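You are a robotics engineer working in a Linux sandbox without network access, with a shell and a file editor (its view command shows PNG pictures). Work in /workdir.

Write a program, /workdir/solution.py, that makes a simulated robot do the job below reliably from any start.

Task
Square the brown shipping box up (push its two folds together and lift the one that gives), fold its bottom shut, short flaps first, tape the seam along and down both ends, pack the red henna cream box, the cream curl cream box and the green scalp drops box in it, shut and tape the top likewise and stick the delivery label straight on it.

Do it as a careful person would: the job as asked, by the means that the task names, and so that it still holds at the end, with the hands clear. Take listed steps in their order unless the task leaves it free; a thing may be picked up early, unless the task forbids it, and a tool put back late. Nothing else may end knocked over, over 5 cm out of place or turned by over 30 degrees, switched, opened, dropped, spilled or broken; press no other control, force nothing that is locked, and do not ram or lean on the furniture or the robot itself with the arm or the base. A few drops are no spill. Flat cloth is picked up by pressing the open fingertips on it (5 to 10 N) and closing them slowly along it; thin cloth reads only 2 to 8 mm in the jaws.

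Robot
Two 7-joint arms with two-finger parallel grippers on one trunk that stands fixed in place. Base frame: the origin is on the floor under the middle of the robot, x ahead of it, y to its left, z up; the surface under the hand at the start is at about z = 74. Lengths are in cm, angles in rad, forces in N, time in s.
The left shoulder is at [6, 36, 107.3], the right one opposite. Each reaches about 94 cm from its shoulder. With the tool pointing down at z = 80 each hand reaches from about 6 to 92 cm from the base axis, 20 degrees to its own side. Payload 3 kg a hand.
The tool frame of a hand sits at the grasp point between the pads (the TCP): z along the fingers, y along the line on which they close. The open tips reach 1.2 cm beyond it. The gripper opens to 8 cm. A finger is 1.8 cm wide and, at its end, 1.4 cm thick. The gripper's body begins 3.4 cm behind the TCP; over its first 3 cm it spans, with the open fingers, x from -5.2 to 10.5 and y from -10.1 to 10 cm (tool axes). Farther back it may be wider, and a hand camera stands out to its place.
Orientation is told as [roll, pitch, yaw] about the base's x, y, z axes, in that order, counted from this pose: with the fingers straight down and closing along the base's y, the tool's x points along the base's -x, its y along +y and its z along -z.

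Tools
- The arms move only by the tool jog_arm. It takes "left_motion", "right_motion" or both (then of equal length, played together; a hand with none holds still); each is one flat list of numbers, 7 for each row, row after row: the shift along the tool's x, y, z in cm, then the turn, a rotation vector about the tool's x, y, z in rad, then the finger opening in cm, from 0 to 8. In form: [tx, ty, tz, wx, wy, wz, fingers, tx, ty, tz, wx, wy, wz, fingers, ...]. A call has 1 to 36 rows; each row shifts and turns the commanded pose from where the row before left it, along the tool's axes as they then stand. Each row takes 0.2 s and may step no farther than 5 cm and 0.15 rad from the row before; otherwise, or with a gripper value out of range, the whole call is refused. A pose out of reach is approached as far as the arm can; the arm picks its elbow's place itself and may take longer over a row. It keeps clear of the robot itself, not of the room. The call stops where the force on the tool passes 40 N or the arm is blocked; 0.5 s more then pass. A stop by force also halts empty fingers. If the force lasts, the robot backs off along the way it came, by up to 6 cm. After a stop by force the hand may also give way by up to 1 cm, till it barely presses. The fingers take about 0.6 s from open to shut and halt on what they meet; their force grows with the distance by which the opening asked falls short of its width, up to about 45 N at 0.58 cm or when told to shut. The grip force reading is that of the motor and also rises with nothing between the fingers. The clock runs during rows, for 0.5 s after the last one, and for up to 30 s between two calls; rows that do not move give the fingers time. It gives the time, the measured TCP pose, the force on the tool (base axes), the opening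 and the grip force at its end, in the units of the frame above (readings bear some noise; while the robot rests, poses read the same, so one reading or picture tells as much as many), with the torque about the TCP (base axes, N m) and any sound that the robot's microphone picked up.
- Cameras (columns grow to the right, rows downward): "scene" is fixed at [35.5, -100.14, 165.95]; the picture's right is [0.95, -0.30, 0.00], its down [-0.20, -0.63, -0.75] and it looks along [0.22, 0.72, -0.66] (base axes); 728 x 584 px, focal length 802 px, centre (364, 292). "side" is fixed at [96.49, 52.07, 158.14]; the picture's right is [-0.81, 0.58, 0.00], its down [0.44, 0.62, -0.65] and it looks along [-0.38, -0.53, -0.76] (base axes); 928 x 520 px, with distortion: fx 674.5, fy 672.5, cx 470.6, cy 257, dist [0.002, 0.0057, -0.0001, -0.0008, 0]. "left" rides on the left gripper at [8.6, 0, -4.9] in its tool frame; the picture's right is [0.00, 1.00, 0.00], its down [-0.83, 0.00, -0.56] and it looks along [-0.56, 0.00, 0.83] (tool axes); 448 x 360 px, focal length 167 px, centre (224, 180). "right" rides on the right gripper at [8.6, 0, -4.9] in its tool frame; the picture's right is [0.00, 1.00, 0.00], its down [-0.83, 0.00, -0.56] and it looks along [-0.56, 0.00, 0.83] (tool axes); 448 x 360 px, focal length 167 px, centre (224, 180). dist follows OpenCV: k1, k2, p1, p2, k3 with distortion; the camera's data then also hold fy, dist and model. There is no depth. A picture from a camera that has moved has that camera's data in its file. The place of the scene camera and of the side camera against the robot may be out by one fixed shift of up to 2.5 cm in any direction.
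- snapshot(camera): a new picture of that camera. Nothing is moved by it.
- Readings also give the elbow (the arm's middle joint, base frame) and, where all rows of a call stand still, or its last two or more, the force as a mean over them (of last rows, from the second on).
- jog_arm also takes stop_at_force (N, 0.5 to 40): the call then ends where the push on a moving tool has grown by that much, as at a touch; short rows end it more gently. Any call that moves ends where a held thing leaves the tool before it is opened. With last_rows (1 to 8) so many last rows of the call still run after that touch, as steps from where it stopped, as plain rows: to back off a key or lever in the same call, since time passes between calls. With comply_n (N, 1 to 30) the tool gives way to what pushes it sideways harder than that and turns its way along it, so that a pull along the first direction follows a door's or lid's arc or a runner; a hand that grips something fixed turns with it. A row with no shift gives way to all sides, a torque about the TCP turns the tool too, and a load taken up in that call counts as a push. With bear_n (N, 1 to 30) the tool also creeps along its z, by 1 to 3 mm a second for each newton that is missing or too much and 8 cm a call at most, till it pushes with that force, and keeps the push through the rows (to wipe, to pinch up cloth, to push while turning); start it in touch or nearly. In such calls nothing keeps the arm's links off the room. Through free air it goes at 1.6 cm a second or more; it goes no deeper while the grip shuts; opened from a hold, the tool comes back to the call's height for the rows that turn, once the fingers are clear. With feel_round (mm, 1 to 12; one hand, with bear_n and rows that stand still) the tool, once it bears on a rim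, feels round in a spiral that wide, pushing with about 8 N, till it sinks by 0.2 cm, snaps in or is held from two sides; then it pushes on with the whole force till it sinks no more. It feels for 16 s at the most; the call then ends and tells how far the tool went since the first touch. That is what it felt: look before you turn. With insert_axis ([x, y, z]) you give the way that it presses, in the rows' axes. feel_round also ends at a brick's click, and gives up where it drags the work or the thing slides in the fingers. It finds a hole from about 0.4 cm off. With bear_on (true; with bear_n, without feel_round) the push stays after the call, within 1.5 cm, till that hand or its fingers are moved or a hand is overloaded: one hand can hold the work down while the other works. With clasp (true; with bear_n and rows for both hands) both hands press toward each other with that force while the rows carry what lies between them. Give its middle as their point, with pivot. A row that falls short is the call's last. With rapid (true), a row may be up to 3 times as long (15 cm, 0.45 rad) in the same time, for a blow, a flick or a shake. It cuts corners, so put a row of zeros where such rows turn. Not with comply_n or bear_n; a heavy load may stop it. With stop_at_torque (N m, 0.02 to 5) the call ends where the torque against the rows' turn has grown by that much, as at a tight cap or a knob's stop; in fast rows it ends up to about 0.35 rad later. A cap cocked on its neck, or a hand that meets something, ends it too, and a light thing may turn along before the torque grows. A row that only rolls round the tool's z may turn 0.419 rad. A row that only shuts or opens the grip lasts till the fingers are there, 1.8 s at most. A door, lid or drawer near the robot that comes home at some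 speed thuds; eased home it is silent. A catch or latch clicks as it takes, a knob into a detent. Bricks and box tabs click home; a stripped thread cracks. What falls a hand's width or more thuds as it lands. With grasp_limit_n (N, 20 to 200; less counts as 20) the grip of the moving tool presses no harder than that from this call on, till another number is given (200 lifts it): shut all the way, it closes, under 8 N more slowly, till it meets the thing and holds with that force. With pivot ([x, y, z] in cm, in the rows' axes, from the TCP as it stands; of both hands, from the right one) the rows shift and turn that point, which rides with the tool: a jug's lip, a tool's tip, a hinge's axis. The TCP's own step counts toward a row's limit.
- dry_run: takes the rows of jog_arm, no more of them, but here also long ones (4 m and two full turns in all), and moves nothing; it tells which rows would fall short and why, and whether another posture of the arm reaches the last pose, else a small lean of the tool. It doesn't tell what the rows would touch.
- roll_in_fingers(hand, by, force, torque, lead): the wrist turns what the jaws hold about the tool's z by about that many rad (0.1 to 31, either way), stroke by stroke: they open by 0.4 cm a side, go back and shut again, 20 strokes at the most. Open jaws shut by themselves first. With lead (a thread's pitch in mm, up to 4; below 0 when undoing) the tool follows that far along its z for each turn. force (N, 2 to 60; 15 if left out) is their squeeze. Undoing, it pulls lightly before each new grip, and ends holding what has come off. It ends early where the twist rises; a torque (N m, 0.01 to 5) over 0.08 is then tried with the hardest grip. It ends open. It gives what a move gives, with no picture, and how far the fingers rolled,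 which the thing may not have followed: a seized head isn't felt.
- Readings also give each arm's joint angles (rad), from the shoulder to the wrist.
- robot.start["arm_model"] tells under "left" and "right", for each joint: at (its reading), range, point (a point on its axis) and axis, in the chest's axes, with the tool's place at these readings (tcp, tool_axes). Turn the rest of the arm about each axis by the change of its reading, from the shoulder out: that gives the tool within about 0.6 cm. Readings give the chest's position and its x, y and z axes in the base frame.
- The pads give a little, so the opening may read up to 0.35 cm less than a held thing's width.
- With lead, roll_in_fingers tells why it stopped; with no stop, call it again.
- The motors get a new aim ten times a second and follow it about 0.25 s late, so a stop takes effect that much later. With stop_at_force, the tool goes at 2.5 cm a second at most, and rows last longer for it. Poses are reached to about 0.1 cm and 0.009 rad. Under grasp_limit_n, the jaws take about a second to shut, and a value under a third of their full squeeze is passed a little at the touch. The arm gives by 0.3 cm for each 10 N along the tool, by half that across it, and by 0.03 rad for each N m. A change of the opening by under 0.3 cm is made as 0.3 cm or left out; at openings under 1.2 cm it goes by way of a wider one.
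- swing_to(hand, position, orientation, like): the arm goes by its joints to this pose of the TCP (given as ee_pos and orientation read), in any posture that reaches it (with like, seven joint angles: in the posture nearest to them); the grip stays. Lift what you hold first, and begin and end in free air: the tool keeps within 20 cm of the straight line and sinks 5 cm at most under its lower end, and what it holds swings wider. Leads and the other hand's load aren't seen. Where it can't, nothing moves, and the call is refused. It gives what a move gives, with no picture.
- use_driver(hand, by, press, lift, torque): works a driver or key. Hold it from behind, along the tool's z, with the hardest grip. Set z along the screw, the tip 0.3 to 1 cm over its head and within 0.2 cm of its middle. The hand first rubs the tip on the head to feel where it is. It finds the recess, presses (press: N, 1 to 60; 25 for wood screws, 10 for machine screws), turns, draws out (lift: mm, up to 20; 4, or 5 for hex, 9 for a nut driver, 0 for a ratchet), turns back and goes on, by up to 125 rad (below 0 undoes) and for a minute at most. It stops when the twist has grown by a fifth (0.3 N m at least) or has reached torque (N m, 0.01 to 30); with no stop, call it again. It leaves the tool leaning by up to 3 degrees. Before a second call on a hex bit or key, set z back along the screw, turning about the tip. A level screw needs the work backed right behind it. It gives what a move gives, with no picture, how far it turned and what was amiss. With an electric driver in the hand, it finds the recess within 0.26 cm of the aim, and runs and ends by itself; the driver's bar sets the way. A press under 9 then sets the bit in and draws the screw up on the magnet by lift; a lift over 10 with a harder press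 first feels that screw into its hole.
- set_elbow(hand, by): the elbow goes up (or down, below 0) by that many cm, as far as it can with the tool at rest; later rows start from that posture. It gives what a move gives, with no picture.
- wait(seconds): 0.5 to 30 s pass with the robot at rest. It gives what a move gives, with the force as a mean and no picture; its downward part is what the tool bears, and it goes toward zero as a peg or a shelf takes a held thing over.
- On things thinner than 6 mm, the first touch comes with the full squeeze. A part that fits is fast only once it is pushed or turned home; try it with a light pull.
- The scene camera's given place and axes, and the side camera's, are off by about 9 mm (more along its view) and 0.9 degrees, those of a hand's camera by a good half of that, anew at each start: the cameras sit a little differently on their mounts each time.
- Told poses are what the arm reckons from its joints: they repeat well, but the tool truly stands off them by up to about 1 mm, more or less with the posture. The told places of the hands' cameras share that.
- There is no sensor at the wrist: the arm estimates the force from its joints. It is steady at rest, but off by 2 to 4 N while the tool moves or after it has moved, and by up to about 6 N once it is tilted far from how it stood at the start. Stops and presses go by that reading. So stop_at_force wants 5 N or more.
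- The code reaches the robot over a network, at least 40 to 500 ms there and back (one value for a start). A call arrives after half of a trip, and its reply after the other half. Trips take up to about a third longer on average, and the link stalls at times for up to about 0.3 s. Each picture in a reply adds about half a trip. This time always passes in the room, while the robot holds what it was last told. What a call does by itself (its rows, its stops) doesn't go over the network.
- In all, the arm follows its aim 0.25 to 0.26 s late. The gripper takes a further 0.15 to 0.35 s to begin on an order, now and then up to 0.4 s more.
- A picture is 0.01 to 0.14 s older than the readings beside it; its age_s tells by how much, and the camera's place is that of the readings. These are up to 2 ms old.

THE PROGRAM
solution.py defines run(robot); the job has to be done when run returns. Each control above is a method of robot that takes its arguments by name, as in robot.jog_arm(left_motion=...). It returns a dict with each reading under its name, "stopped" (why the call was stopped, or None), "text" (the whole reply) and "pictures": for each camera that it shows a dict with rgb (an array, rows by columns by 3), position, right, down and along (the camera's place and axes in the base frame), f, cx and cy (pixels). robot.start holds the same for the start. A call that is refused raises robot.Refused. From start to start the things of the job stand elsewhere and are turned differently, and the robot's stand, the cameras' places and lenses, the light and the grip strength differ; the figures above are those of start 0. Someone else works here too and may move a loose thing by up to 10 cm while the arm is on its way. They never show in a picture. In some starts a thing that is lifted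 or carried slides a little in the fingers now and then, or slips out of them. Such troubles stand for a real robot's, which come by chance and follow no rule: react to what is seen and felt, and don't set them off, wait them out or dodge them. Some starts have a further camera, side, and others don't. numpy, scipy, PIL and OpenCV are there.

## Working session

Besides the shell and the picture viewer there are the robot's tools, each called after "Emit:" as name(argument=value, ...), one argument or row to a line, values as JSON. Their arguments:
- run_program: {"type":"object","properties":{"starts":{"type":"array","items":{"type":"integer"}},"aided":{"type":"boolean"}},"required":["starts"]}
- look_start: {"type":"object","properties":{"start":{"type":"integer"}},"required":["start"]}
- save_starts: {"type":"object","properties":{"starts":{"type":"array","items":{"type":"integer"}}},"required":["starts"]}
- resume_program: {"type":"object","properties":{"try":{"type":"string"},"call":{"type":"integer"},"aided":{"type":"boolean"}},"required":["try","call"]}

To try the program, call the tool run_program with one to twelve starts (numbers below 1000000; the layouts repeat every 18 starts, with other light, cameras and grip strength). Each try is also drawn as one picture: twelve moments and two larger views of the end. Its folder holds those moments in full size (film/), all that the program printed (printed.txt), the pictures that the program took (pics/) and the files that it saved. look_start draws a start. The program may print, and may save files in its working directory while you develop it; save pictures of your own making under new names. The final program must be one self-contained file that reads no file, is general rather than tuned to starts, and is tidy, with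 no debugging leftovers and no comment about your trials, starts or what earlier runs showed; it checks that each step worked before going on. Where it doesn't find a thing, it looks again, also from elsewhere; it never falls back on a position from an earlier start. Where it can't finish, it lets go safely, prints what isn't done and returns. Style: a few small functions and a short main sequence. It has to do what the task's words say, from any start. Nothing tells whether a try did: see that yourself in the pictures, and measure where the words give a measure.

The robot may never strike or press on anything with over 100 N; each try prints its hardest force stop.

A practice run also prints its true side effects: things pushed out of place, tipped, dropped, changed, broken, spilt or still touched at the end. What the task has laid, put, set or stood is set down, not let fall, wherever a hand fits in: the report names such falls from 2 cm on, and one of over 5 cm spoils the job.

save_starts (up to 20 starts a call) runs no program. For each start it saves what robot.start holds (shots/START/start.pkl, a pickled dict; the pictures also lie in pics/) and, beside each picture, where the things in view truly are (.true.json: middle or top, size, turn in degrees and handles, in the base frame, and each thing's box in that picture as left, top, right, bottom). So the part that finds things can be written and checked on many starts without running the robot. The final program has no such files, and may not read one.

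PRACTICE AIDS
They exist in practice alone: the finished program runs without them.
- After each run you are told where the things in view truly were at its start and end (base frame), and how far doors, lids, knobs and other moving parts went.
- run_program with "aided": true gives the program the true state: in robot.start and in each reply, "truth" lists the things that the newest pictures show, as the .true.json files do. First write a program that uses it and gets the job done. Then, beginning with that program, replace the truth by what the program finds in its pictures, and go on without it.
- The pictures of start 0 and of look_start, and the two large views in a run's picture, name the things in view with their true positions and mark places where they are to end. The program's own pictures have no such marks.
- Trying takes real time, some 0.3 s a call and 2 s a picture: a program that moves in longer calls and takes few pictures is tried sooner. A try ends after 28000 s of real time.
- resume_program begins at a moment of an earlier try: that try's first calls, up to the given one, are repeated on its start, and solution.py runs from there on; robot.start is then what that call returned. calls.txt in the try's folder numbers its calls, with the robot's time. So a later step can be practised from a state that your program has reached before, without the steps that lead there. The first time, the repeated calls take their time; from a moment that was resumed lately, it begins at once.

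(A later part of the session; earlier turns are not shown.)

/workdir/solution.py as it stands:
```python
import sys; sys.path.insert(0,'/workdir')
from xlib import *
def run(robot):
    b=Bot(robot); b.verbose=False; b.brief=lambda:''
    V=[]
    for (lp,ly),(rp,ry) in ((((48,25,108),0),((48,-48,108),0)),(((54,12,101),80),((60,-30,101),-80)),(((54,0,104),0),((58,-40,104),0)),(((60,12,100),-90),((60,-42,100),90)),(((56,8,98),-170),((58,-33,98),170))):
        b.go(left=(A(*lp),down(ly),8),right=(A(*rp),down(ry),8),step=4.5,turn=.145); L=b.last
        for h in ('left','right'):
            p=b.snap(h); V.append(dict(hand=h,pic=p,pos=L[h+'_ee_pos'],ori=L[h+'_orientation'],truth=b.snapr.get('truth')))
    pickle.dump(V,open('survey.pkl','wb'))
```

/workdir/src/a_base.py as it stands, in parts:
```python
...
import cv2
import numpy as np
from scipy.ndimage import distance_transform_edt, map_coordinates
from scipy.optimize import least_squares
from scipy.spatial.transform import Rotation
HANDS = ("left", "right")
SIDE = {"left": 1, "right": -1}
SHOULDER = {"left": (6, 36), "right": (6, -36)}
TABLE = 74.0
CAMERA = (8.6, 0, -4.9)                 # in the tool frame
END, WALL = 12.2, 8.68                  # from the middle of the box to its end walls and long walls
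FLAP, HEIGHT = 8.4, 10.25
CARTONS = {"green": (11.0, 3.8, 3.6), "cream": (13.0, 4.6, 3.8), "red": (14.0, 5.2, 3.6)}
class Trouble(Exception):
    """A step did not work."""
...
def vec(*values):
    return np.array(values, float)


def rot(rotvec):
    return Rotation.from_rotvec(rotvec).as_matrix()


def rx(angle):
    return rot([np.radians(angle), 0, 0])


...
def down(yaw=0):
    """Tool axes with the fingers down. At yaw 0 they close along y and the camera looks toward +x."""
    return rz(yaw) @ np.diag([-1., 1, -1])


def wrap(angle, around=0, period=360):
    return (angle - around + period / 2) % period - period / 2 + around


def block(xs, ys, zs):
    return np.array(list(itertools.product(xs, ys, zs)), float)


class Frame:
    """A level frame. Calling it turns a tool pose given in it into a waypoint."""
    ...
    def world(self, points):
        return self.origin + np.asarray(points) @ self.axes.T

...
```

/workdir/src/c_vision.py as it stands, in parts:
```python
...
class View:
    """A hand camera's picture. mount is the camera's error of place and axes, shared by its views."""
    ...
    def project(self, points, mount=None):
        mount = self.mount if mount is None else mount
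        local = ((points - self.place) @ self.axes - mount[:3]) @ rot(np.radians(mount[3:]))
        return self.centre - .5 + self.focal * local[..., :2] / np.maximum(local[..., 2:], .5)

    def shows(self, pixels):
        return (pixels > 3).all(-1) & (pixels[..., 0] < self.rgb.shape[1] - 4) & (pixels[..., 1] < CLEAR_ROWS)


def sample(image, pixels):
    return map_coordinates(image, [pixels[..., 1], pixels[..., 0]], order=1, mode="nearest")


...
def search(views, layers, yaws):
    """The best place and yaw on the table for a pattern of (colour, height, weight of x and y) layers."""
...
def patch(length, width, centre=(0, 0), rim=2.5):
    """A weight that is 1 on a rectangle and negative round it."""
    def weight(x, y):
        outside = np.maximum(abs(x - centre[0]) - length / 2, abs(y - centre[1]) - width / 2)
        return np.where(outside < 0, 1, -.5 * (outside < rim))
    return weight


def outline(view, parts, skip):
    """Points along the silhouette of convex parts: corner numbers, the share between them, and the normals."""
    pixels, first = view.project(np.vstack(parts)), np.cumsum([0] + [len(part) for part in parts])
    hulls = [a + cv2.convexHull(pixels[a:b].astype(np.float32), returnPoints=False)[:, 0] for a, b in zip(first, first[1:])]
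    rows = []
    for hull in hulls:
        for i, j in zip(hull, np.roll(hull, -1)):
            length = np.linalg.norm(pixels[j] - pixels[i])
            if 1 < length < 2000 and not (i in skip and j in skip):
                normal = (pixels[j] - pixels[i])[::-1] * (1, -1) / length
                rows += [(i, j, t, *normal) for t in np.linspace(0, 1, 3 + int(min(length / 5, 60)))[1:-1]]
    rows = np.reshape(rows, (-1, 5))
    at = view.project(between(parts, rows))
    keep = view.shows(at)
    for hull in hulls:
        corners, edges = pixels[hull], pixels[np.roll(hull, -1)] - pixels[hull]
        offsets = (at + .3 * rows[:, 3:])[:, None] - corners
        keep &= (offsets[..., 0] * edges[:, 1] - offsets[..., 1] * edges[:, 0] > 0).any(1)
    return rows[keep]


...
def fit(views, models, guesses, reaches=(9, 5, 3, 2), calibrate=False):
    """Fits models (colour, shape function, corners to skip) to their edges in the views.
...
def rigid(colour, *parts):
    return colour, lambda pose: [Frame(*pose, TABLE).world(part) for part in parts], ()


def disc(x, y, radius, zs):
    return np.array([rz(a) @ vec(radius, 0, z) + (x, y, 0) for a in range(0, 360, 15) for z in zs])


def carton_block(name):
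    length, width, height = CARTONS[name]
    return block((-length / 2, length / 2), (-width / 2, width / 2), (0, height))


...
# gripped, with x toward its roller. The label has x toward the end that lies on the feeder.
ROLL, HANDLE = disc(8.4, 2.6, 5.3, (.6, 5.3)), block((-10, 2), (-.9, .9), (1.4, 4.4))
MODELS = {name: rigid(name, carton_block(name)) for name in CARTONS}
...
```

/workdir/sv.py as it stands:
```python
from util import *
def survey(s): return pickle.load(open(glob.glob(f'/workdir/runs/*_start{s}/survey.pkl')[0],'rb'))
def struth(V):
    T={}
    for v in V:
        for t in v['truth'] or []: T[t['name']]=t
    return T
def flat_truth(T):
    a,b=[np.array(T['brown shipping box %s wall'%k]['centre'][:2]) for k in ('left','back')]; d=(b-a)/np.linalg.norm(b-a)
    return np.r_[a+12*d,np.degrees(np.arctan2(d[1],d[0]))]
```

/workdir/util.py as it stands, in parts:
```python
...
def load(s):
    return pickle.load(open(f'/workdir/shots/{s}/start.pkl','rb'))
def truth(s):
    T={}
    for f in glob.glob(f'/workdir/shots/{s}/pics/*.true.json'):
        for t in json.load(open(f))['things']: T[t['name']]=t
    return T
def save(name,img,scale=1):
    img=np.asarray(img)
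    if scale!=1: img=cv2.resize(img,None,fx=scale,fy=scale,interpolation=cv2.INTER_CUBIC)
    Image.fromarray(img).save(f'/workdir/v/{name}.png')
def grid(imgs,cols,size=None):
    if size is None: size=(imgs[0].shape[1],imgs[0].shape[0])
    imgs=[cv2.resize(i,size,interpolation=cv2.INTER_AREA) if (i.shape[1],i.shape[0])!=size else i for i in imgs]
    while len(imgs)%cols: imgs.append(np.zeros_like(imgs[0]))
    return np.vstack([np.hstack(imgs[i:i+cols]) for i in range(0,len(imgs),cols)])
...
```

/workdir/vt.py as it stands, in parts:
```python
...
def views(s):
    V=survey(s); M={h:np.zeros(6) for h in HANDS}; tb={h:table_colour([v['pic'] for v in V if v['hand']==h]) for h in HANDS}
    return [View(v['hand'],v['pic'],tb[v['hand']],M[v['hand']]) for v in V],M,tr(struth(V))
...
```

View /workdir/v/lay.png

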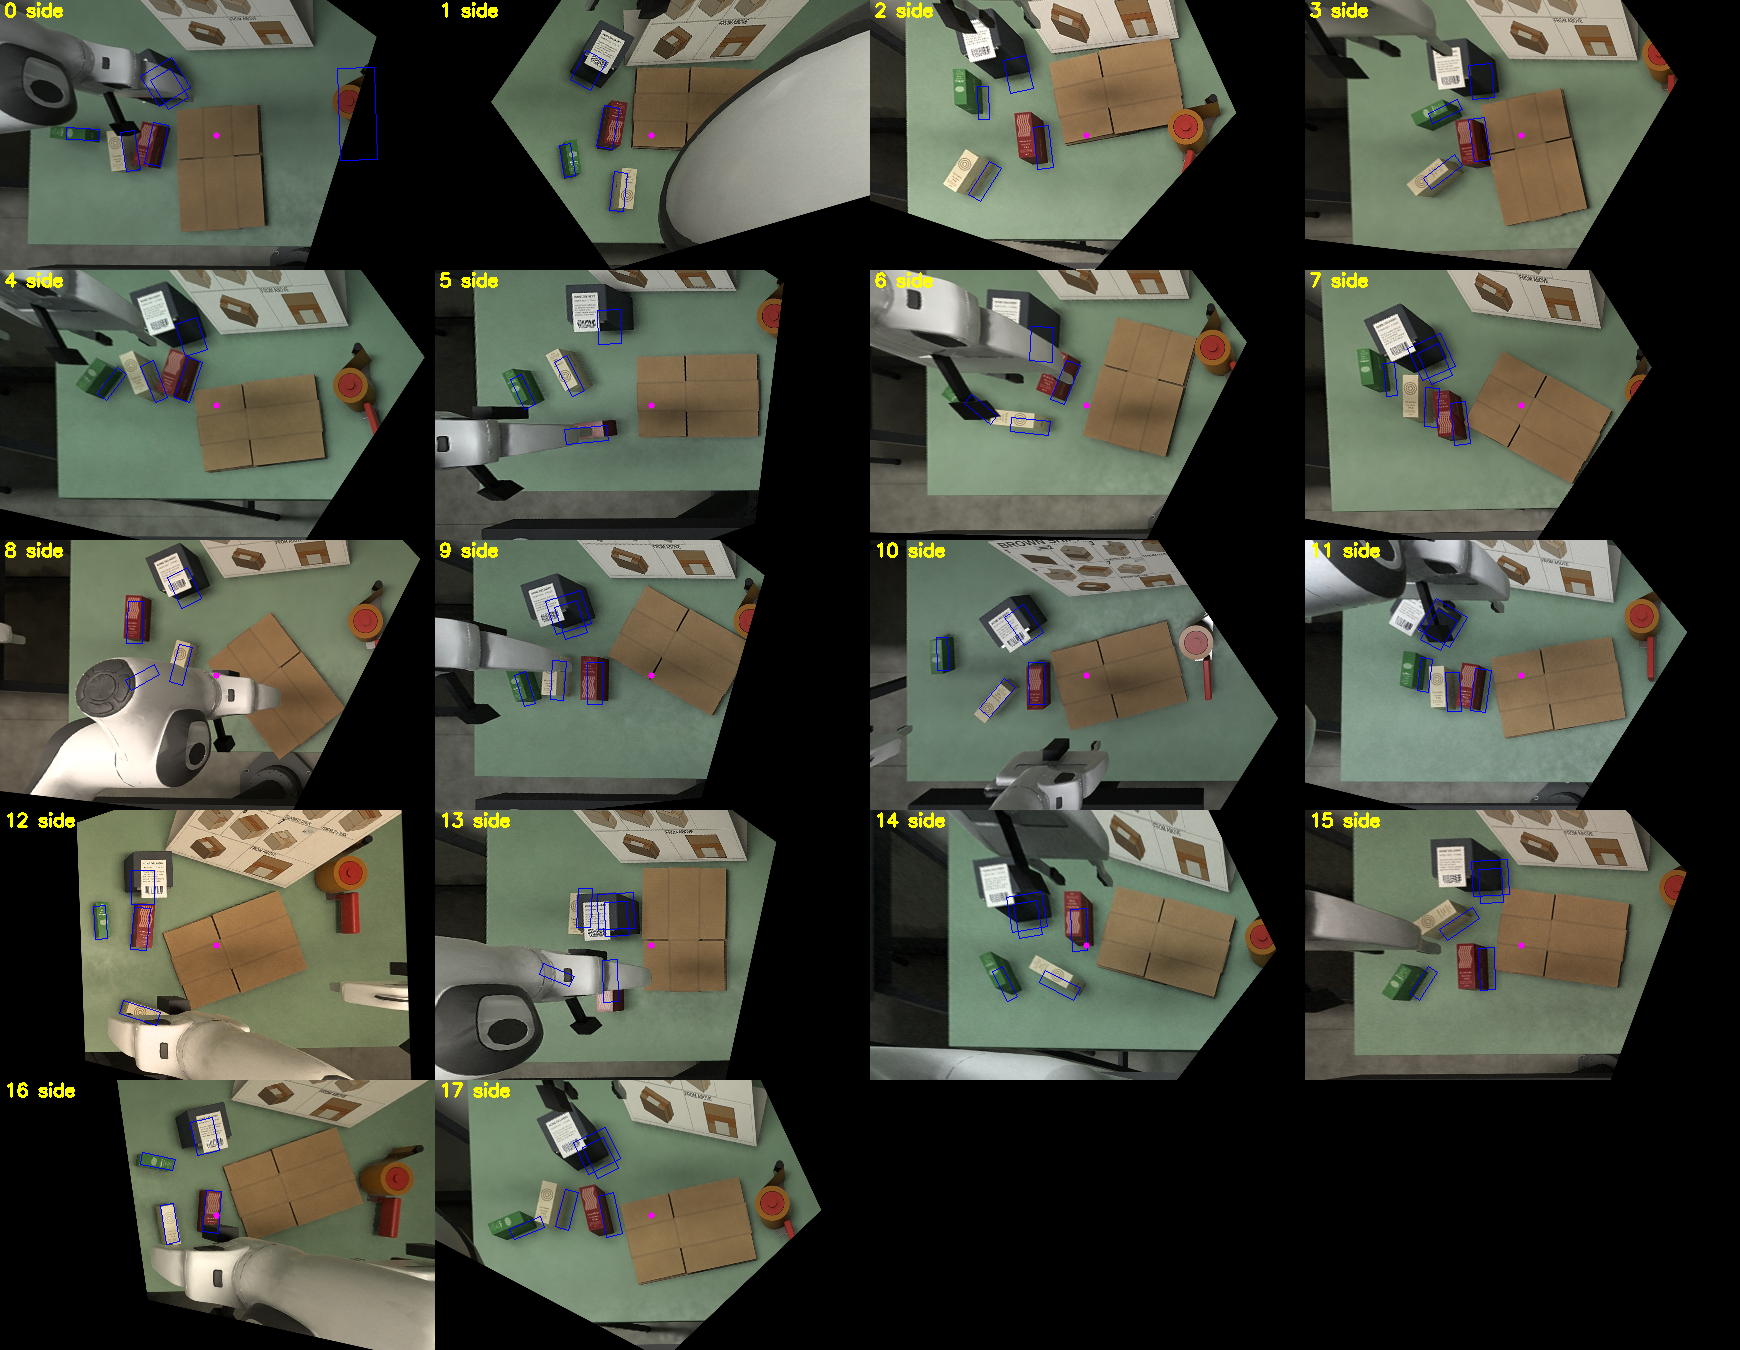

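```bash
cd /workdir && for r in 007 008 009; do echo "== $r"; cat runs/${r}_start*/solution.py | tail -n +3; echo; head -c 2500 runs/${r}_start*/printed.txt; done; python3 - <<'E'
from util import *
for s in range(18):
    T=truth(s)
    from sv import flat_truth
    f=lambda v:','.join('%.0f'%x for x in v)
    try: fl=f(flat_truth(T))
    except Exception as e: fl='?'
    g=lambda n: f([*T[n]['centre'][:2],T[n]['yaw']]) if n in T else '?'
    print(s,'flat',fl,'| red',g('red henna cream box'),'cream',g('cream curl cream box'),'green',g('green scalp drops box'),'| label',g('delivery label'),'gun',g('red tape gun'), [n for n in T if not n.startswith('brown') and n not in ('red henna cream box','cream curl cream box','green scalp drops box','delivery label','red tape gun')] if s==0 else '')
E
```

```text
== 007
def run(robot):
    b=Bot(robot)
    x=61.1; yl=-5.3; yc=-29.3
    def F(th,pre,dz=0):
        t=np.radians(th); return (A(x,yc-17*np.cos(t)-0.85+pre,74.9+17*np.sin(t)+dz),)
    b.wait(30); b.wait(30)
    b.go(right=[F(80,0),F(70,0),F(60,0),F(50,0),F(40,0),F(30,0),F(30,-1.5)],step=1)
    b.wait(3)
    b.go(right=[F(40,0),F(50,0),F(60,0),F(70,0,-.5),F(80,0,-1),F(90,0,-1)],step=1)
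    b.go(right=F(90,0,-2.6),step=0.5)
    for th in (100,110,120,130):
        b.go(left=(b.cmd['left'][0]+A(0,1.5 if th<115 else 3,0),),right=F(th,-0.5,-2.6),step=0.7)
    b.snap('scene'); b.snap('side')
    b.go(right=[F(110,0),F(90,0),F(70,0),F(60,0),F(50,0),F(40,0),F(30,0)],step=1)
    b.wait(3)

resumed state at call 8
#9 wait   || W=90 B 61.0,-17.4,74.3 y-90 t1
#10 wait   || W=90 B 61.0,-17.4,74.3 y-90 t1
#11  |r 61.1,-46.4,83.4 e 0,0,0 a0 F 1,2,-1 g5.0   || W=34 B 61.0,-14.8,74.2 y-90 t0
#12 wait   || W=34 B 61.0,-14.8,74.2 y-90 t0
#13  |r 61.0,-30.1,90.9 e -0.1,0,0 a0 F 1,1,1 g5.0   || W=34 B 61.0,-14.8,74.2 y-90 t0
#14  |r 61.0,-30.1,89.3 e -0.1,0,0 a0 F 0,0,1 g5.0   || W=34 B 61.0,-14.8,74.2 y-90 t0
#15  |l 61.1,1.6,75.5 e 0,-0.1,0 a0 F -1,-2,2 g5.0 |r 61.0,-27.8,89.1 e -0.1,-0.1,0.1 a0 F -0,0,-0 g5.0   || W=34 B 61.0,-14.8,74.2 y-90 t0
#16  |l 61.1,3.2,75.5 e 0,0,0 a0 F -0,-1,2 g5.0 |r 61.0,-24.9,88.4 e -0.1,0,0.1 a0 F 1,0,-1 g5.0   || W=34 B 61.0,-14.8,74.2 y-90 t0
#17  |l 61.1,6.2,75.6 e 0,0,0.1 a0 F 0,-2,0 g5.0 |r 61.1,-22.2,87.1 e 0,0,0.1 a0 F -1,-0,-1 g5.0   || W=34 B 61.0,-14.8,74.2 y-90 t0
#18  |l 61.1,9.2,75.5 e 0,0,0 a0 F 2,-2,2 g5.0 |r 61.0,-19.8,85.4 e -0.1,0,0.1 a0 F 0,-1,-0 g5.0   || W=33 B 61.0,-14.7,74.2 y-90 t0
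#21  |r 61.0,-45.0,83.4 e -0.1,-0.1,0 a0 F 1,2,-0 g5.0   || W=33 B 61.0,-14.7,74.2 y-90 t0
#22 wait   || W=33 B 61.0,-14.7,74.2 y-90 t0
== 008
def run(robot):
    b=Bot(robot)
    x=61.1; yl=-5.3; yc=-29.3
    def F(th,pre,dz=0):
        t=np.radians(th); return (A(x,yc-17*np.cos(t)-0.85+pre,74.9+17*np.sin(t)+dz),)
    b.go(right=F(90,0,-2.6),step=0.5)
    for th in (95,100,110,120,130):
        b.go(left=(b.cmd['left'][0]+A(0,0.7 if th<105 else 2.5,0),),right=F(th,-0.3,-2.8),step=0.7)
    b.snap('scene'); b.snap('side')
    b.go(right=[F(110,0,-1),F(90,0,-1),F(70,0,-1),F(60,0,-1),F(50,0,-1),F(40,0),F(30,0)],step=1)
    b.wait(3)

resumed state at call 8
#9  |r 61.1,-30.2,89.4 e 0,-0.1,0.1 a0 F -1,-3,2 g5.0   || W=91 B 61.0,-17.3,74.2 y-90 t0
#10  |l 61.1,1.0,75.5 e 0,0.1,0 a1 F -0,4,2 g5.0 |r 61.1,-29.2,89.1 e 0,-0.2,0 a0 F -1,-5,1 g5.0   || W=93 B 60.9,-17.2,74.7 y-90 t3
#11  |l 61.2,2.0,75.4 e 0.1,0.4,-0.1 a1 F -1,9,1 g5.0 |r 61.1,-27.9,88.9 e 0,-0.4,0.1 a0 F 0,-10,0 g5.0   || W=97 B 60.9,-16.4,74.2 y-90 t0
#12  |l 61.2,4.6,75.5 e 0.1,0.5,0 a2 F 0,13,-1 g5.0 |r 61.1,-25.2,88.2 e 0,-0.6,0.1 a1 F 1,-14,1 g5.0   || W=98 B 61.0,-13.8,74.2 y-90 t0
#13  |l 61.3,7.1,75.5 e 0.2,0.5,0 a3 F 0,14,0 g5.0 |r 61.2,-22.6,87.2 e 0.1,-0.7,0.4 a1 F -1,-16,9 g5.0   || W=100 B 61.0,-11.5,74.3 y-90 t1
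#14  |l 61.2,9.4,75.3 e 0.1,0.3,-0.2 a5 F -1,-2,1 g5.0 |r 61.6,-20.4,86.9 e 0.5,-0.8,1.8 a1 F 1,2,4 g5.0 stopped in row 5 (right hand): the force on the tool passed its limit at 40 N (the readings are from after the stop); the commanded pose is now the measured one stopped in row 5 (right hand): the force on the tool passed its limit at 40 N (the readings are from after the stop); the commanded pose is now the measured one || W=101 lb=2 B 61.0,-9.3,74.2 y-88 t0
#17  |r 60.9,-45.0,83.3 e -0.2,-0.1,-0.1 a0 F 0,0,1 g5.0   || W=41 B 60.8,-8.8,74.2 y-89 t0
#18 wait   || W=41 B 60.8,-8.8,74.2 y-89 t0
== 009
def run(robot):
    b=Bot(robot)
    H=A(57.7,-61.2,76.9); G=Rz(2)
    g=H+G@A(4,0,0)
    b.go(right=[(A(58,-45,100),down(90),5),(g+A(0,0,12),down(182),5),(g,)],left=(A(55,10,95),down(0)))
    print(b.last['right_joint angles'])
    b.go(right=(None,None,0)); b.wait(0.5); print(b.last['right_force'],b.last['right_ft_torque'],b.last['right_grip_force'])
    b.go(right=(g+A(0,0,10),),step=1); b.wait(1); print(b.last['right_force'],b.last['right_ft_torque'],b.last['right_grip_force'])
    b.snap('side'); print(b.things(b.snapr).get('red tape gun')); b.snap('right')
    b.wait(5);  b.snap('side'); print(b.things(b.snapr).get('red tape gun'))
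    b.go(right=[(A(55,-45,100),Rz(-45)@Ry(45)@down(182)),(A(52,-35,103),Rz(-135)@Ry(80)@down(182)),(A(50,-30,103),Rz(-180)@Ry(90)@down(180))]); b.wait(1)
    print(b.last['right_joint angles'],b.last['right_force'],b.last['right_ft_torque'],b.last['right_grip_force'])
    b.snap('side'); print(b.things(b.snapr).get('red tape gun')); b.snap('right'); b.snap('scene')

#1  |l 54.9,10.0,95.1 e -0.1,0,0.1 a0 F -1,2,-0 g8.0 |r 61.8,-61.0,77.0 e 0.1,0,0.1 a0 F -1,1,1 g5.0   || W=2 B 58.4,-13.1,74.2 y-175 t0
[-0.6, 0.682, 0.173, 1.946, -0.222, 0.531, -3.452]
#2  |r 61.7,-61.1,76.9 e 0,0,0 a0 F -3,1,7 g2.2   || W=2 B 58.4,-13.1,74.2 y-175 t0
#3 wait   || W=2 B 58.4,-13.1,74.2 y-175 t0
[-1.1, 1.3, 4.0] [-0.02, 0.31, 0.11] 44.7
#4  |r 61.7,-61.1,86.9 e 0,0,0 a0 F 0,1,-4 g2.2   || W=2 B 58.4,-13.1,74.2 y-175 t0
#5 wait   || W=2 B 58.4,-13.1,74.2 y-175 t0
[0.5, 1.1, -3.9] [-0.1, 0.32, -0.05] 45.3
{'name': 'red tape gun', 'centre': [67.0, -59.2, 86.9], 'size': [30.7, 12.5, 5.8], 'yaw': 2.0, 'tilt': 0, 'foot_top_z': [83.9, 89.8], 'handles': [[57.7, -61.2, 86.9]]}
#8 wait   || W=2 B 58.4,-13.1,74.2 y-175 t0
{'name': 'red tape gun', 'centre': [67.0, -59.2, 86.9], 'size': [30.7, 12.5, 5.8], 'yaw': 2.0, 'tilt': 0, 'foot_top_z': [83.9, 89.8], 'handles': [[57.7, -61.2, 86.9]]}
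#10  |r 50.7,-31.7,103.1 e 0.7,-1.7,0.1 a15 F 2,-2,-6 g2.2  right hand out of reach, approached as far as the arm can: row 30 (row 30: joint 5 at its end (1 is at the shoulder); short by 0.8 cm and 0.122 rad) || W=2 B 58.4,-13.1,74.2 y-175 t0
#11 wait   || W=2 B 58.4,-13.1,74.2 y-175 t0
[-0.265, -0.393, 0.319, 2.918, 2.857, 0.963, -2.89] [1.5, -2.5, -7.0] [0.12, -0.27, 0.39] 45.3
{'name': 'red tape gun', 'centre': [51.0, -33.5, 97.9], 'size': [30.7, 12.5, 5.8], 'yaw': -140.0, 'tilt': 87, 'foot_top_z': [82.3, 113.5], 'handles': [[51.0, -31.5, 107.2]]}
0 flat 50,-14,-176 | red 57,8,-102 cream 55,16,-81 green 60,32,177 | label 75,4,-58 gun 67,-59,2 ['label feeder']
1 flat 69,-26,-93 | red 62,2,80 cream 41,-1,84 green 52,16,-81 | label 82,9,-119 gun ? 
2 flat 72,-25,-79 | red 56,2,-84 cream 44,22,-123 green 71,22,92 | label 80,11,-77 gun ? 
3 flat 54,-16,-169 | red 58,2,-82 cream 48,14,38 green 68,13,25 | label 78,1,-84 gun ? 
4 flat 54,-28,-83 | red 68,-3,-109 cream 68,9,-68 green 67,23,-128 | label 83,-4,-72 gun ? 
5 flat 61,-26,-89 | red 50,10,6 cream 70,15,118 green 64,31,115 | label 86,2,-88 gun ? 
6 flat 65,-30,165 | red 68,-5,-112 cream 53,7,174 green 58,23,142 | label 80,3,-93 gun ? 
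7 flat 54,-19,-120 | red 54,8,96 cream 59,18,-92 green 68,32,96 | label 74,17,-66 gun ? 
8 flat 56,-30,-142 | red 78,15,-92 cream 63,-0,-105 green 59,12,29 | label 89,-2,-66 gun ? 
9 flat 67,-21,-119 | red 57,7,89 cream 58,19,-94 green 55,30,-72 | label 78,15,-72 gun ? 
10 flat 60,-21,-75 | red 57,4,-89 cream 52,18,50 green 67,36,93 | label 77,9,-55 gun ? 
11 flat 55,-26,-80 | red 55,1,-98 cream 54,10,-87 green 60,20,-96 | label 75,15,-121 gun ? 
12 flat 57,-17,-71 | red 65,13,-95 cream 37,13,-18 green 67,26,94 | label 79,12,-90 gun ? 
13 flat 68,-22,-1 | red 48,2,91 cream 72,10,-93 green 50,19,-23 | label 69,-0,-88 gun ? 
14 flat 59,-37,-104 | red 65,-10,92 cream 46,-3,152 green 47,15,117 | label 68,7,-80 gun ? 
15 flat 62,-28,-98 | red 52,-1,-88 cream 67,8,34 green 47,20,57 | label 80,-2,-87 gun ? 
16 flat 70,-40,-72 | red 61,-11,-95 cream 57,3,-81 green 78,7,-11 | label 86,-8,-78 gun ? 
17 flat 54,-27,-79 | red 60,2,-78 cream 62,16,-104 green 56,29,-158 | label 79,5,-64 gun ? 
```

```bash
cd /workdir && ls -ld --time-style=full-iso runs/04* | awk '{print $7,$9}'; tail -3 runs/047_start5/calls.txt | cut -c1-200; tail -2 runs/048_start18/calls.txt| cut -c1-200; for r in 046 047; do cat runs/${r}_start5/solution.py | tail -n +3; done; cat runs/042_start5/solution.py | tail -n +3;  cat runs/006_start5/solution.py | tail -n +3
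```

```text
02:04:40.250024179 runs/040_start5
02:08:03.538030464 runs/041_start5
02:11:08.046036169 runs/042_start5
02:14:15.718041971 runs/043_start5
02:15:38.122044519 runs/044_start5
02:20:23.834053353 runs/045_start5
02:45:37.150100143 runs/046_start5
02:48:13.718104984 runs/047_start5
02:52:38.822113181 runs/048_start18
02:52:51.902113585 runs/048_start19
02:52:37.442113138 runs/048_start20
02:52:22.662112681 runs/048_start21
02:52:36.594113112 runs/048_start22
02:52:23.906112720 runs/048_start23
02:52:24.074112725 runs/048_start24
02:52:43.034113311 runs/048_start25
02:52:24.350112733 runs/048_start26
297 596.6 s snapshot
298 599.2 s jog_arm
299 599.5 s snapshot
14 13.6 s snapshot
15 13.8 s snapshot
from pipe import *
def run(robot):
    b=Bot(robot)
    c=A(85.9,1.9,81.5); yaw=-88+90; d=Rz(yaw)@A(1,0,0)
    def P(s,h,pitch,g=None):
        R=Rz(yaw)@Ry(pitch-90)@down(-90)
        return (c+d*(s-5.7)+A(0,0,h)-R[:,2]*1.2,R,g)
    print(P(0,0,40)[1])
    b.go(left=[(A(70,6,100),down(-88),4),P(-4,8,40),P(-2.5,0,40),P(1.7,0,40)],turn=.15,step=3)
    b.snap('left'); b.snap('side')
    b.go(left=(None,None,0)); b.wait(1); b.snap('left')
    def lab():
        for cam in ('left','side'):
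            b.snap(cam); t=b.things(b.snapr).get('delivery label')
            if t: print(cam,t)
    b.go(left=[P(1.7,1,40),P(1.7,3,40)],step=.5); lab()
    b.go(left=[P(1.7,8,40),P(0,14,40)],step=1); lab()
    b.go(left=[P(-3,18,90)],step=1); lab()
    b.wait(1); lab()
from pipe import *
def run(robot):
    b=Bot(robot)
    B=mkB((53.85,-15.75,84.55),30)
    def P(x,h,pitch,g=None):
        R=Ry(pitch-90)@down(-90)
        return B(*(A(x,4.4,h)-R[:,2]*1.2),R,g)
    def lab():
        b.snap('right'); t=b.things(b.snapr).get('delivery label')
        if t: print('   label',fm(B.R.T@(A(*t['centre'])-B.c)),t['yaw'],t['tilt'],t['foot_top_z'])
    b.go(left=[P(-1,14,50),P(-.9,8,35)],right=[B(0,-25,12,down(0)),B(0,-14,6,Rx(30)@down(90))],turn=.15,step=3); lab()
    for w in ((-1,6.8,36),(-2.1,5.5,45),(-2.8,4,52),(-3.2,2.4,58),(-3.4,1.2,65)):
        b.go(left=P(*w),step=.7); lab()
    b.go(left=(None,None,2)); b.wait(1); lab()
    b.go(left=P(-5.5,2,65),step=.7); lab()
    b.go(left=P(-8,4,65),step=.7); lab()
    b.go(left=P(-12,10,65),step=1); lab()
from pipe import *
from util import truth
def run(robot):
    b=Bot(robot); b.verbose=False
    T=truth(5); T['red henna cream box'].update(centre=[41.7,13.4,75.8],yaw=-53)
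    B=mkB((55.15,-13.1,84.3),-16)
    pack(b,B,T,1); print(b.n); b.verbose=True
    shorts(b,B); B=BF(b,-16); print(B.c,B.yaw); b.verbose=False
    longs(b,B); print(b.n,b.brief())
    turn(b,B,(55,-15),30); home(b,'left','right')
    B=BF(b,30); print(b.n,B.c,B.yaw,b.brief())
def run(robot):
    b=Bot(robot)
    x=61.1; yl=-5.3; yc=-29.3
    L=down(-90); R=down(90)
    b.go(left=[(A(x,yl+2.5,90),L,5),(A(x,yl+2.5,75.5),)],right=[(A(x,yc-17-2.5,90),R,5),(A(x,yc-17-2.5,75.5),)])
    b.go(left=(A(x,yl-0.35,75.5),),right=(A(x,yc-17+0.35,75.5),),step=0.5)
    def F(th,pre,dz=0):
        t=np.radians(th); return (A(x,yc-17*np.cos(t)-0.85+pre,74.9+17*np.sin(t)+dz),)
    b.go(left=[(A(x,yl+0.8-p,75.5),) for p in (1.1,0.7,0.4,0.2,0.1)],right=[F(8,1.1),F(14,0.7),F(20,0.4),F(30,0.2),F(40,0.1,0.3)],step=0.7)
    def Lp(th):
        t=np.radians(th); return (A(x,yl+max(0.8,5.2-5/np.tan(t)+0.3/np.sin(t)),75.5),)
    for th in (50,60,70,80,90):
        b.go(left=Lp(th),right=F(th,0,-(th-50)/40),step=0.7)
    b.snap('scene'); b.snap('side')
    b.go(left=(b.cmd['left'][0]+A(0,3,0),),right=[F(80,0),F(70,0),F(60,0),F(50,-1),F(50,-6)],step=1)
    b.wait(3)
```

```bash
cd /workdir && cat e1.py; grep -h "out of reach" -r runs/*/printed.txt | cut -c1-420 | tail -4; grep -h "held thing" -r runs/*/printed.txt | cut -c1-420 | tail -3; python3 - <<'E'
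from util import *
s=load(5); print(s.keys()); print(s['text'][:1500]); print(s['pictures']['left'].keys())
E
```

```text
def run(robot):
    b=Bot(robot); b.verbose=False; b.brief=lambda:''
    V=[]
    for (lp,ly),(rp,ry) in ((((48,25,108),0),((48,-48,108),0)),(((54,12,101),80),((60,-30,101),-80)),(((54,0,104),0),((58,-40,104),0)),(((60,12,100),-90),((60,-42,100),90)),(((56,8,98),-170),((58,-33,98),170))):
        b.go(left=(A(*lp),down(ly),8),right=(A(*rp),down(ry),8),step=4.5,turn=.145); L=b.last
        for h in ('left','right'):
            p=b.snap(h); V.append(dict(hand=h,pic=p,pos=L[h+'_ee_pos'],ori=L[h+'_orientation'],truth=b.snapr.get('truth')))
    pickle.dump(V,open('survey.pkl','wb'))
#10  |r 50.7,-31.7,103.1 e 0.7,-1.7,0.1 a15 F 2,-2,-6 g2.2  right hand out of reach, approached as far as the arm can: row 30 (row 30: joint 5 at its end (1 is at the shoulder); short by 0.8 cm and 0.122 rad) || W=2 B 58.4,-13.1,74.2 y-175 t0
#37  |l 43.1,-9.0,95.9 e -0.7,0.7,5.7 a0 F -3,1,3 g8.0 |r 66.8,-15.1,95.6 e 0.5,-0.7,5.3 a0 F 3,1,3 g8.0 left hand out of reach, approached as far as the arm can: row 15 (row 15: the arm would meet the other arm; short by 0.5 cm and 0.0 rad) || W=89.0 bb=-4 ft=2 lb=71 rb=68 B 50.4,-19.9,87.6 y-24 t90
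#38  |l 43.8,-9.4,92.5 e -0.1,0.2,2.2 a0 F 1,-1,4 g7.0 |r 66.2,-14.3,90.2 e -0.2,0.1,-0.1 a0 F 0,-0,4 g7.0 left hand out of reach, approached as far as the arm can: row 2 (row 2: the arm would meet the other arm; short by 2.0 cm and 0.0 rad) || W=87.7 bb=-6 lb=103 rb=134 B 50.4,-19.8,87.6 y-23 t90
#70  |r 68.0,-37.9,118.1 e 0.6,-30.0,10.1 a64 F -1,-1,-6 g2.2 right hand out of reach, approached as far as the arm can: row 6 (row 6: the arm is stretched; short by 2.0 cm and 0.14 rad) || W=87.7 bb=90 fb=90 lb=90 rb=90 B 57.4,-23.7,87.6 y30 t90
#38  |l 43.7,-9.5,90.2 e 0.1,0,0.2 a0 F 0,-2,2 g5.2 |r 66.3,-14.4,90.1 e -0.3,0.1,0.1 a0 F -2,2,1 g5.3 stopped in row 3 (left hand): the held thing left the tool || W=87.3 bb=-7 lb=123 rb=142 B 49.8,-19.6,87.6 y-25 t90
#181  |l 43.7,-12.5,81.8 e 0.2,0,0.1 a0 F 3,-0,1 g2.4 |r 66.7,-13.7,81.7 e -0.2,0.1,0 a1 F -2,-0,0 g2.7 hardest press of base, trunk or arm so far: 39 N stopped in row 6 (left hand): the held thing left the tool || W=87.7 bb=90 fb=90 lb=90 lt=146 rb=90 rt=147 B 52.9,-21.6,79.2 y163 t90
dict_keys(['stopped', 'text', 't', 'left_ee_pos', 'left_orientation', 'left_force', 'left_ft_torque', 'left_finger_gap', 'left_grip_force', 'left_joint angles', 'left_elbow', 'right_ee_pos', 'right_orientation', 'right_force', 'right_ft_torque', 'right_finger_gap', 'right_grip_force', 'right_joint angles', 'right_elbow', 'chest position', 'chest axes', 'pictures', 'arm_model'])
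t: 0.0
left_ee_pos: [49.87, 21.3, 102.8]
left_orientation: [0.0, 0.001, -0.002]
left_force: [0.0, 0.0, 0.0]
left_ft_torque: [0.0, 0.0, 0.0]
left_finger_gap: 8.0
left_grip_force: 0.0
left_joint angles: [0.213, -0.201, 0.108, 2.412, 0.026, 0.93, 0.3]
left_elbow: [7.5, 34.81, 139.89]
right_ee_pos: [51.88, -17.2, 100.15]
right_orientation: [0.0, -0.002, 0.003]
right_force: [0.0, 0.0, 0.0]
right_ft_torque: [0.0, 0.0, 0.0]
right_finger_gap: 8.0
right_grip_force: 0.0
right_joint angles: [0.304, -0.068, 0.084, 2.34, 0.007, 0.867, 0.38]
right_elbow: [11.6, -33.49, 139.39]
chest position: [0.0, 0.0, 107.3]
chest axes: [[1.0, 0.0004, 0.0], [-0.0004, 1.0, 0.0], [0.0, 0.0, 1.0]]
dict_keys(['position', 'right', 'down', 'along', 'f', 'cx', 'cy', 'age_s', 'rgb'])
```

```bash
cd /workdir && cat > src/b_motion.py <<'E'


# ---------------------------------------------------------------- moving and looking

def grip(gap):
    return None, None, gap


def interpolate(aims, routes, step, turn):
    """Cuts routes that are played together into poses at most step cm and turn degrees apart."""
    poses = []
    for waypoints in itertools.zip_longest(*routes.values(), fillvalue=grip(None)):
        ends = {hand: [old if new is None else new for old, new in zip(aims[hand], waypoint)]
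                for hand, waypoint in zip(routes, waypoints)}
        moves = {hand: (ends[hand][0] - aims[hand][0], spin(aims[hand][1], ends[hand][1])) for hand in routes}
        count = int(max(max(norm(shift) / step, np.degrees(norm(twist)) / turn) for shift, twist in moves.values()) + .999) or 1
        poses += [{hand: (aims[hand][0] + t * shift, aims[hand][1] @ rot(t * twist), ends[hand][2])
                   for hand, (shift, twist) in moves.items()} for t in np.arange(1, count + 1) / count]
        aims = ends
    return poses


class Bot:
    """The robot, and what it has learnt of the room. A waypoint is (position, axes, gap); None keeps a value."""

    def __init__(self, robot):
        self.robot, self.reply = robot, robot.start
        self.aim = {hand: (*self.pose(hand), 8.) for hand in HANDS}
        self.holding = None
        self.colour, self.mount = {}, {hand: np.zeros(6) for hand in HANDS}
        self.place = {}

    def read(self, hand, what):
        return np.array(self.reply[f"{hand}_{what}"], float)

    def pose(self, hand):
        return self.read(hand, "ee_pos"), Rotation.from_euler("xyz", self.read(hand, "orientation")).as_matrix() @ down()

    def go(self, left=(), right=(), step=4., turn=8.5, **options):
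        """Moves through the waypoints. Tells whether a touch (stop_at_force) ended the move."""
        routes = {hand: route for hand, route in zip(HANDS, (left, right)) if route}
        poses = interpolate(self.aim, routes, step, turn)
        while poses:
            rows = {hand + "_motion": [] for hand in routes}
            for pose in poses[:36]:
                for hand, (position, axes, gap) in pose.items():
                    before, turned, _ = self.aim[hand]
                    rows[hand + "_motion"] += map(float, (*(position - before) @ turned, *spin(turned, axes), gap))
                self.aim.update(pose)
            self.reply = self.robot.jog_arm(**rows, **options)
            stop, short = self.reply["stopped"] or "", "out of reach" in self.reply["text"]
            for hand in HANDS if stop else routes if short or "bear_n" in options else ():
                self.aim[hand] = (*self.pose(hand), self.aim[hand][2])
            if "held thing" in stop and not self.holding:
                poses = interpolate(self.aim, self.rest_of(poses), step + .5, turn)
            elif stop and ("stop_at_force" not in options or "held thing" in stop or "its limit" in stop):
                raise Trouble(stop)
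            elif stop:
                return True
            else:
                poses = poses[36:]
        return False

    def rest_of(self, poses):
        """The routes that are left of poses after a stop."""
        row = int(re.search(r"row (\d+)", self.reply["text"]).group(1))
        return {hand: [pose[hand] for pose in poses[min(row, len(poses)) - 1:]] for hand in poses[0]}

    def both(self, waypoint, values, **options):
        """Moves the hands as a pair: waypoint takes the hand's side and one of the values."""
        return self.go(*[[waypoint(SIDE[hand], *value) for value in values] for hand in HANDS], **options)

    def above(self, hand, position, yaw, gap=None):
        """A route to a pose with the fingers down that turns the wrist within its range."""
        here, axes, _ = self.aim[hand]
        now = wrap(np.degrees(np.arctan2(-axes[1, 0], -axes[0, 0])), WRIST[hand])
        return [((here + position) / 2, down((now + yaw) / 2), gap), (position, down(yaw), gap)]

    def raised(self, hand, height):
        return vec(*self.aim[hand][0][:2], max(height, self.aim[hand][0][2])), None, None

    def swing(self, hand, position, axes, like):
        orientation = Rotation.from_matrix(axes @ down()).as_euler("xyz")
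        self.reply = self.robot.swing_to(hand=hand, position=position.tolist(), orientation=orientation.tolist(), like=like)
        self.aim[hand] = (*self.pose(hand), self.aim[hand][2])
        if self.reply["stopped"]:
            raise Trouble(self.reply["stopped"])

    def home(self, *hands):
        for hand in hands:
            self.swing(hand, HOME[hand], down(), [.2, 0, 0, 2.2, 0, .9, .1])

    def wait(self, seconds):
        self.reply = self.robot.wait(seconds=seconds)

    def picture(self, hand):
        return self.robot.snapshot(camera=hand)["pictures"][hand]

    def look(self, *hands):
        return [View(hand, self.picture(hand), self.colour[hand], self.mount[hand]) for hand in hands]
E
python3 - <<'E'
import re
p='/workdir/src/a_base.py'; s=open(p).read()
s=s.replace("import numpy as np\n","import numpy as np\nfrom numpy.linalg import norm\n")
s=s.replace('''SHOULDER = {"left": (6, 36), "right": (6, -36)}
''','''SHOULDER = {"left": (6, 36), "right": (6, -36)}
HOME = {"left": np.array([48., 25, 108]), "right": np.array([48., -48, 108])}
WRIST = {"left": -75, "right": 53}      # the middle of the range of yaws with the fingers down
''')
s=s.replace('''def rx(angle):''','''def spin(before, after):
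    return Rotation.from_matrix(before.T @ after).as_rotvec()


def rx(angle):''')
open(p,'w').write(s)
p='/workdir/src/c_vision.py'; s=open(p).read()
s=s.replace("np.linalg.norm","norm")
a=s.index("ROLL, HANDLE ="); 
s=s[:a]+'''ROLL = disc(8.92, 2.65, 5.33, (.5, 5.55))
HANDLE = np.vstack([block((-9.8, 2.8), (-.95, .95), (1.6, 4.25)), block((-9.3, 2.8), (-.45, .45), (1.1, 4.75))])
MODELS = {name: rigid(name, carton_block(name)) for name in CARTONS}
MODELS["flat"] = rigid("card", block((-20.5, 3.5), (-13.6, 13.6), (0, .35)), block((-3.5, 20.5), (-13.6, 13.6), (1.05, 1.4)),
                       block((-20.5, -3.5), (-13.15, 13.15), (.45, .8)), block((3.5, 20.5), (-13.15, 13.15), (.3, .65)))
MODELS["label"] = rigid("white", block((-5.7, 5.7), (-3.8, 3.8), (7.5,)))
MODELS["gun"] = rigid("red", ROLL, HANDLE)
PATTERNS = {name: ([(name, TABLE + size[2], patch(*size[:2]))], range(-90, 90, 10)) for name, size in CARTONS.items()}
PATTERNS["flat"] = [("card", TABLE + 1, patch(41, 27.2))], range(-180, 0, 4)
PATTERNS["label"] = [("white", TABLE + 7.5, patch(11.4, 7.6, rim=2))], range(-90, 90, 10)
PATTERNS["gun"] = [("red", TABLE + 4.4, patch(12, 2.4, (-3.8, 0), 2)), ("red", TABLE + 5.5, patch(6, 6, (8.9, 2.6), 2)),
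                   ("tape", TABLE + 4.5, lambda x, y: 1. * (abs(np.hypot(x - 8.9, y - 2.6) - 4.6) < 1))], range(-180, 180, 8)
'''
open(p,'w').write(s)
E
cat > t.py <<'E'
from vt import *
def slotness(views,pose):
    F=Frame(*pose,TABLE); o=[]
    pts=lambda x: F.world(np.array([[(x+dx,y,1) for dx in np.arange(-1.5,1.6,.25)] for y in (*np.arange(7,12.1,1),*-np.arange(7,12.1,1))]))
    d=[]
    for v in views:
        px=[v.project(pts(x)) for x in (-3.5,3.5)]
        for k,p in enumerate(px):
            ok=v.shows(p).all(1); val=sample(v.rgb[...,1],p)[ok]
            d+=[(k,x) for x in val.min(1)/np.median(val,1)]
    d=np.array(d); return [np.median(d[d[:,0]==k,1]) for k in (0,1)]
for s in range(18,27):
    W,M,T=views(s); N=list(MODELS); G=[];S=[]
    for n in N:
        g,sc=search(W,*PATTERNS[n]); S.append(sc)
        if n=='flat': g[2]=wrap(g[2],T[n][2],180)
        G.append(g)
    P,Q=fit(W,[MODELS[n] for n in N],G,calibrate=True)
    print(s,f(slotness(W,P[3])),' '.join('%s s%.2f q%.2f %s |'%(n[:2],sc,q,','.join('%.1f'%x for x in (*(p-T[n])[:2],wrap(p[2]-T[n][2],0,180)))) for n,sc,q,p in zip(N,S,Q,P) if n in('gun','flat')),f(P[5]))
E
python3 t.py
```

```text
18  0.69, 0.98 fl s0.95 q0.80 -0.3,-0.0,-0.1 | gu s0.70 q0.90 -0.1,-0.0,-0.4 | 61.61,-61.07, 1.56
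19  0.53, 0.98 fl s0.96 q0.84 -0.1,-0.0,-0.2 | gu s0.71 q0.92 -0.0,-0.1,-0.1 | 68.94,-63.66,-7.06
20  0.53, 0.98 fl s0.95 q0.78 0.1,-0.1,-0.4 | gu s0.66 q0.85 0.2,-0.1,-0.2 | 48.20,-49.02,-14.21
21  0.57, 0.98 fl s0.96 q0.70 -0.1,-0.0,0.0 | gu s0.57 q0.90 0.1,-0.1,0.1 | 74.54,-62.78, 2.07
22  0.49, 0.98 fl s0.95 q0.79 0.0,-0.0,0.1 | gu s0.66 q0.93 0.2,0.1,0.4 | 55.61,-65.84,18.37
23  0.60, 0.98 fl s0.94 q0.84 -0.1,-0.0,-0.4 | gu s0.54 q0.85 -0.2,-0.0,-0.2 | 77.31,-58.50,15.85
24  0.57, 0.97 fl s0.92 q0.84 -0.1,-0.2,0.1 | gu s0.70 q0.91 0.0,-0.1,0.3 | 67.78,-62.87,32.34
25  0.53, 0.98 fl s0.93 q0.80 -0.1,-0.2,-0.0 | gu s0.60 q0.90 0.0,0.0,-0.0 | 52.39,-61.16,30.98
26  0.52, 0.97 fl s0.95 q0.82 0.0,0.1,-0.1 | gu s0.70 q0.92 -0.0,0.2,-0.2 | 67.63,-64.41,10.76
```

```bash
cd /workdir && python3 - <<'E'
from util import *
import glob
f=sorted(glob.glob('runs/048_start23/pics/*right.png')); print(f)
best=None
ims=[]
for s in (10,12,5):
    p=load(s)['pictures']['scene']['rgb']; ims.append(p)
save('a',grid(ims,3))
E
```

```text
['runs/048_start23/pics/000_right.png', 'runs/048_start23/pics/003_right.png', 'runs/048_start23/pics/007_right.png', 'runs/048_start23/pics/010_right.png', 'runs/048_start23/pics/014_right.png', 'runs/048_start23/pics/017_right.png']
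```

View /workdir/v/a.png

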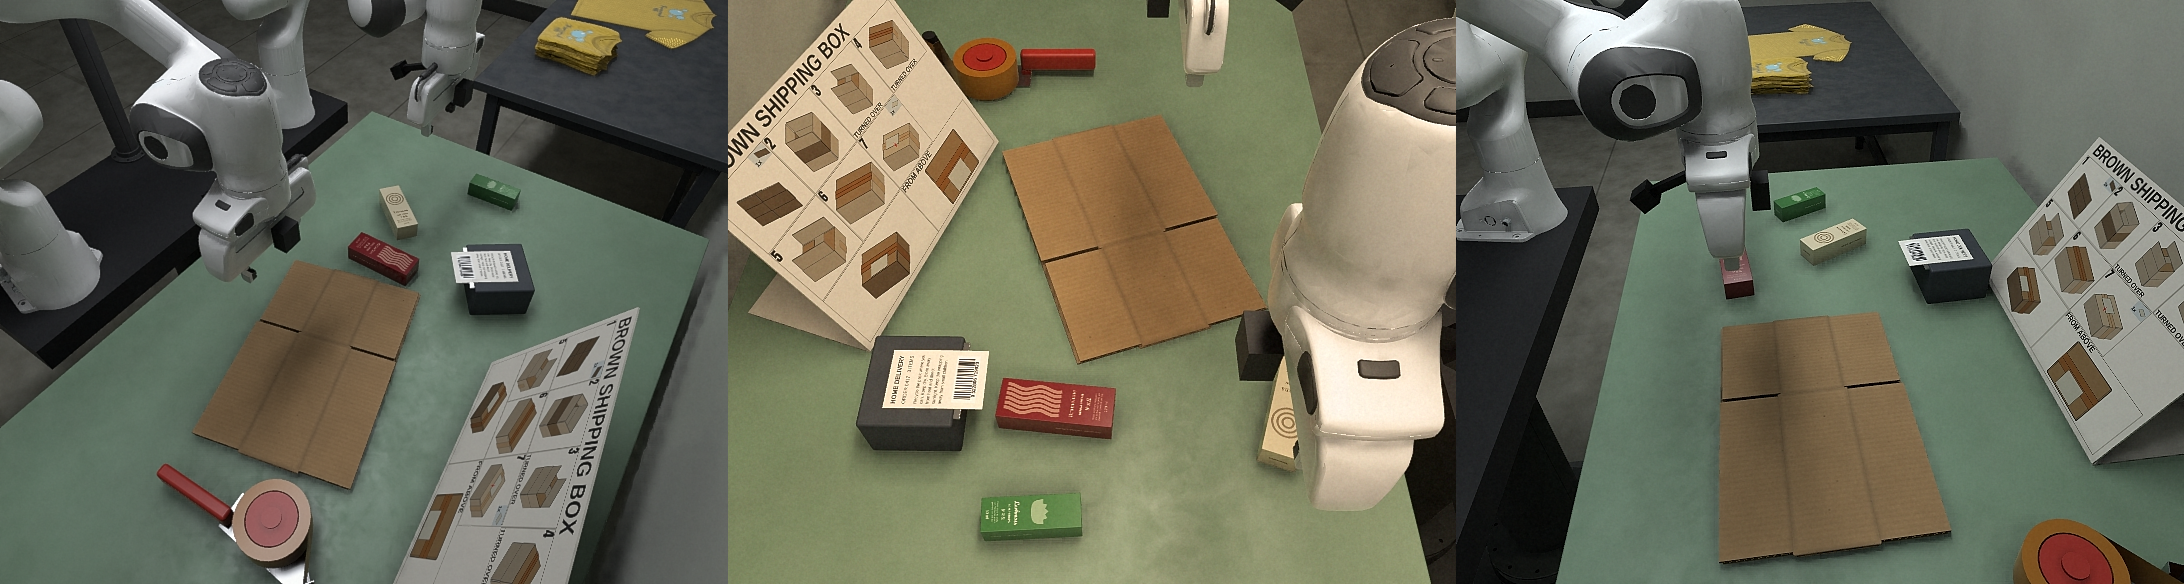

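```bash
cd /workdir && python3 - <<'E'
from util import *
p=load(12)['pictures']['scene']['rgb']
src=np.float32([[175,-5],[272,145],[140,350],[-75,205]]); dst=np.float32([[900,0],[900,560],[0,560],[0,0]])
a=cv2.warpPerspective(p,cv2.getPerspectiveTransform(src,dst),(900,560),flags=cv2.INTER_CUBIC)
f=np.array(Image.open('runs/047_start5/film.png').convert('RGB')); print(f.shape)
h=f.shape[0]; b=f[int(h*.58):]
b=cv2.resize(b,(int(b.shape[1]*560/b.shape[0]),560),interpolation=cv2.INTER_AREA)
save('a',np.hstack([a,b]))
E
```

```text
(1000, 1280, 3)
```

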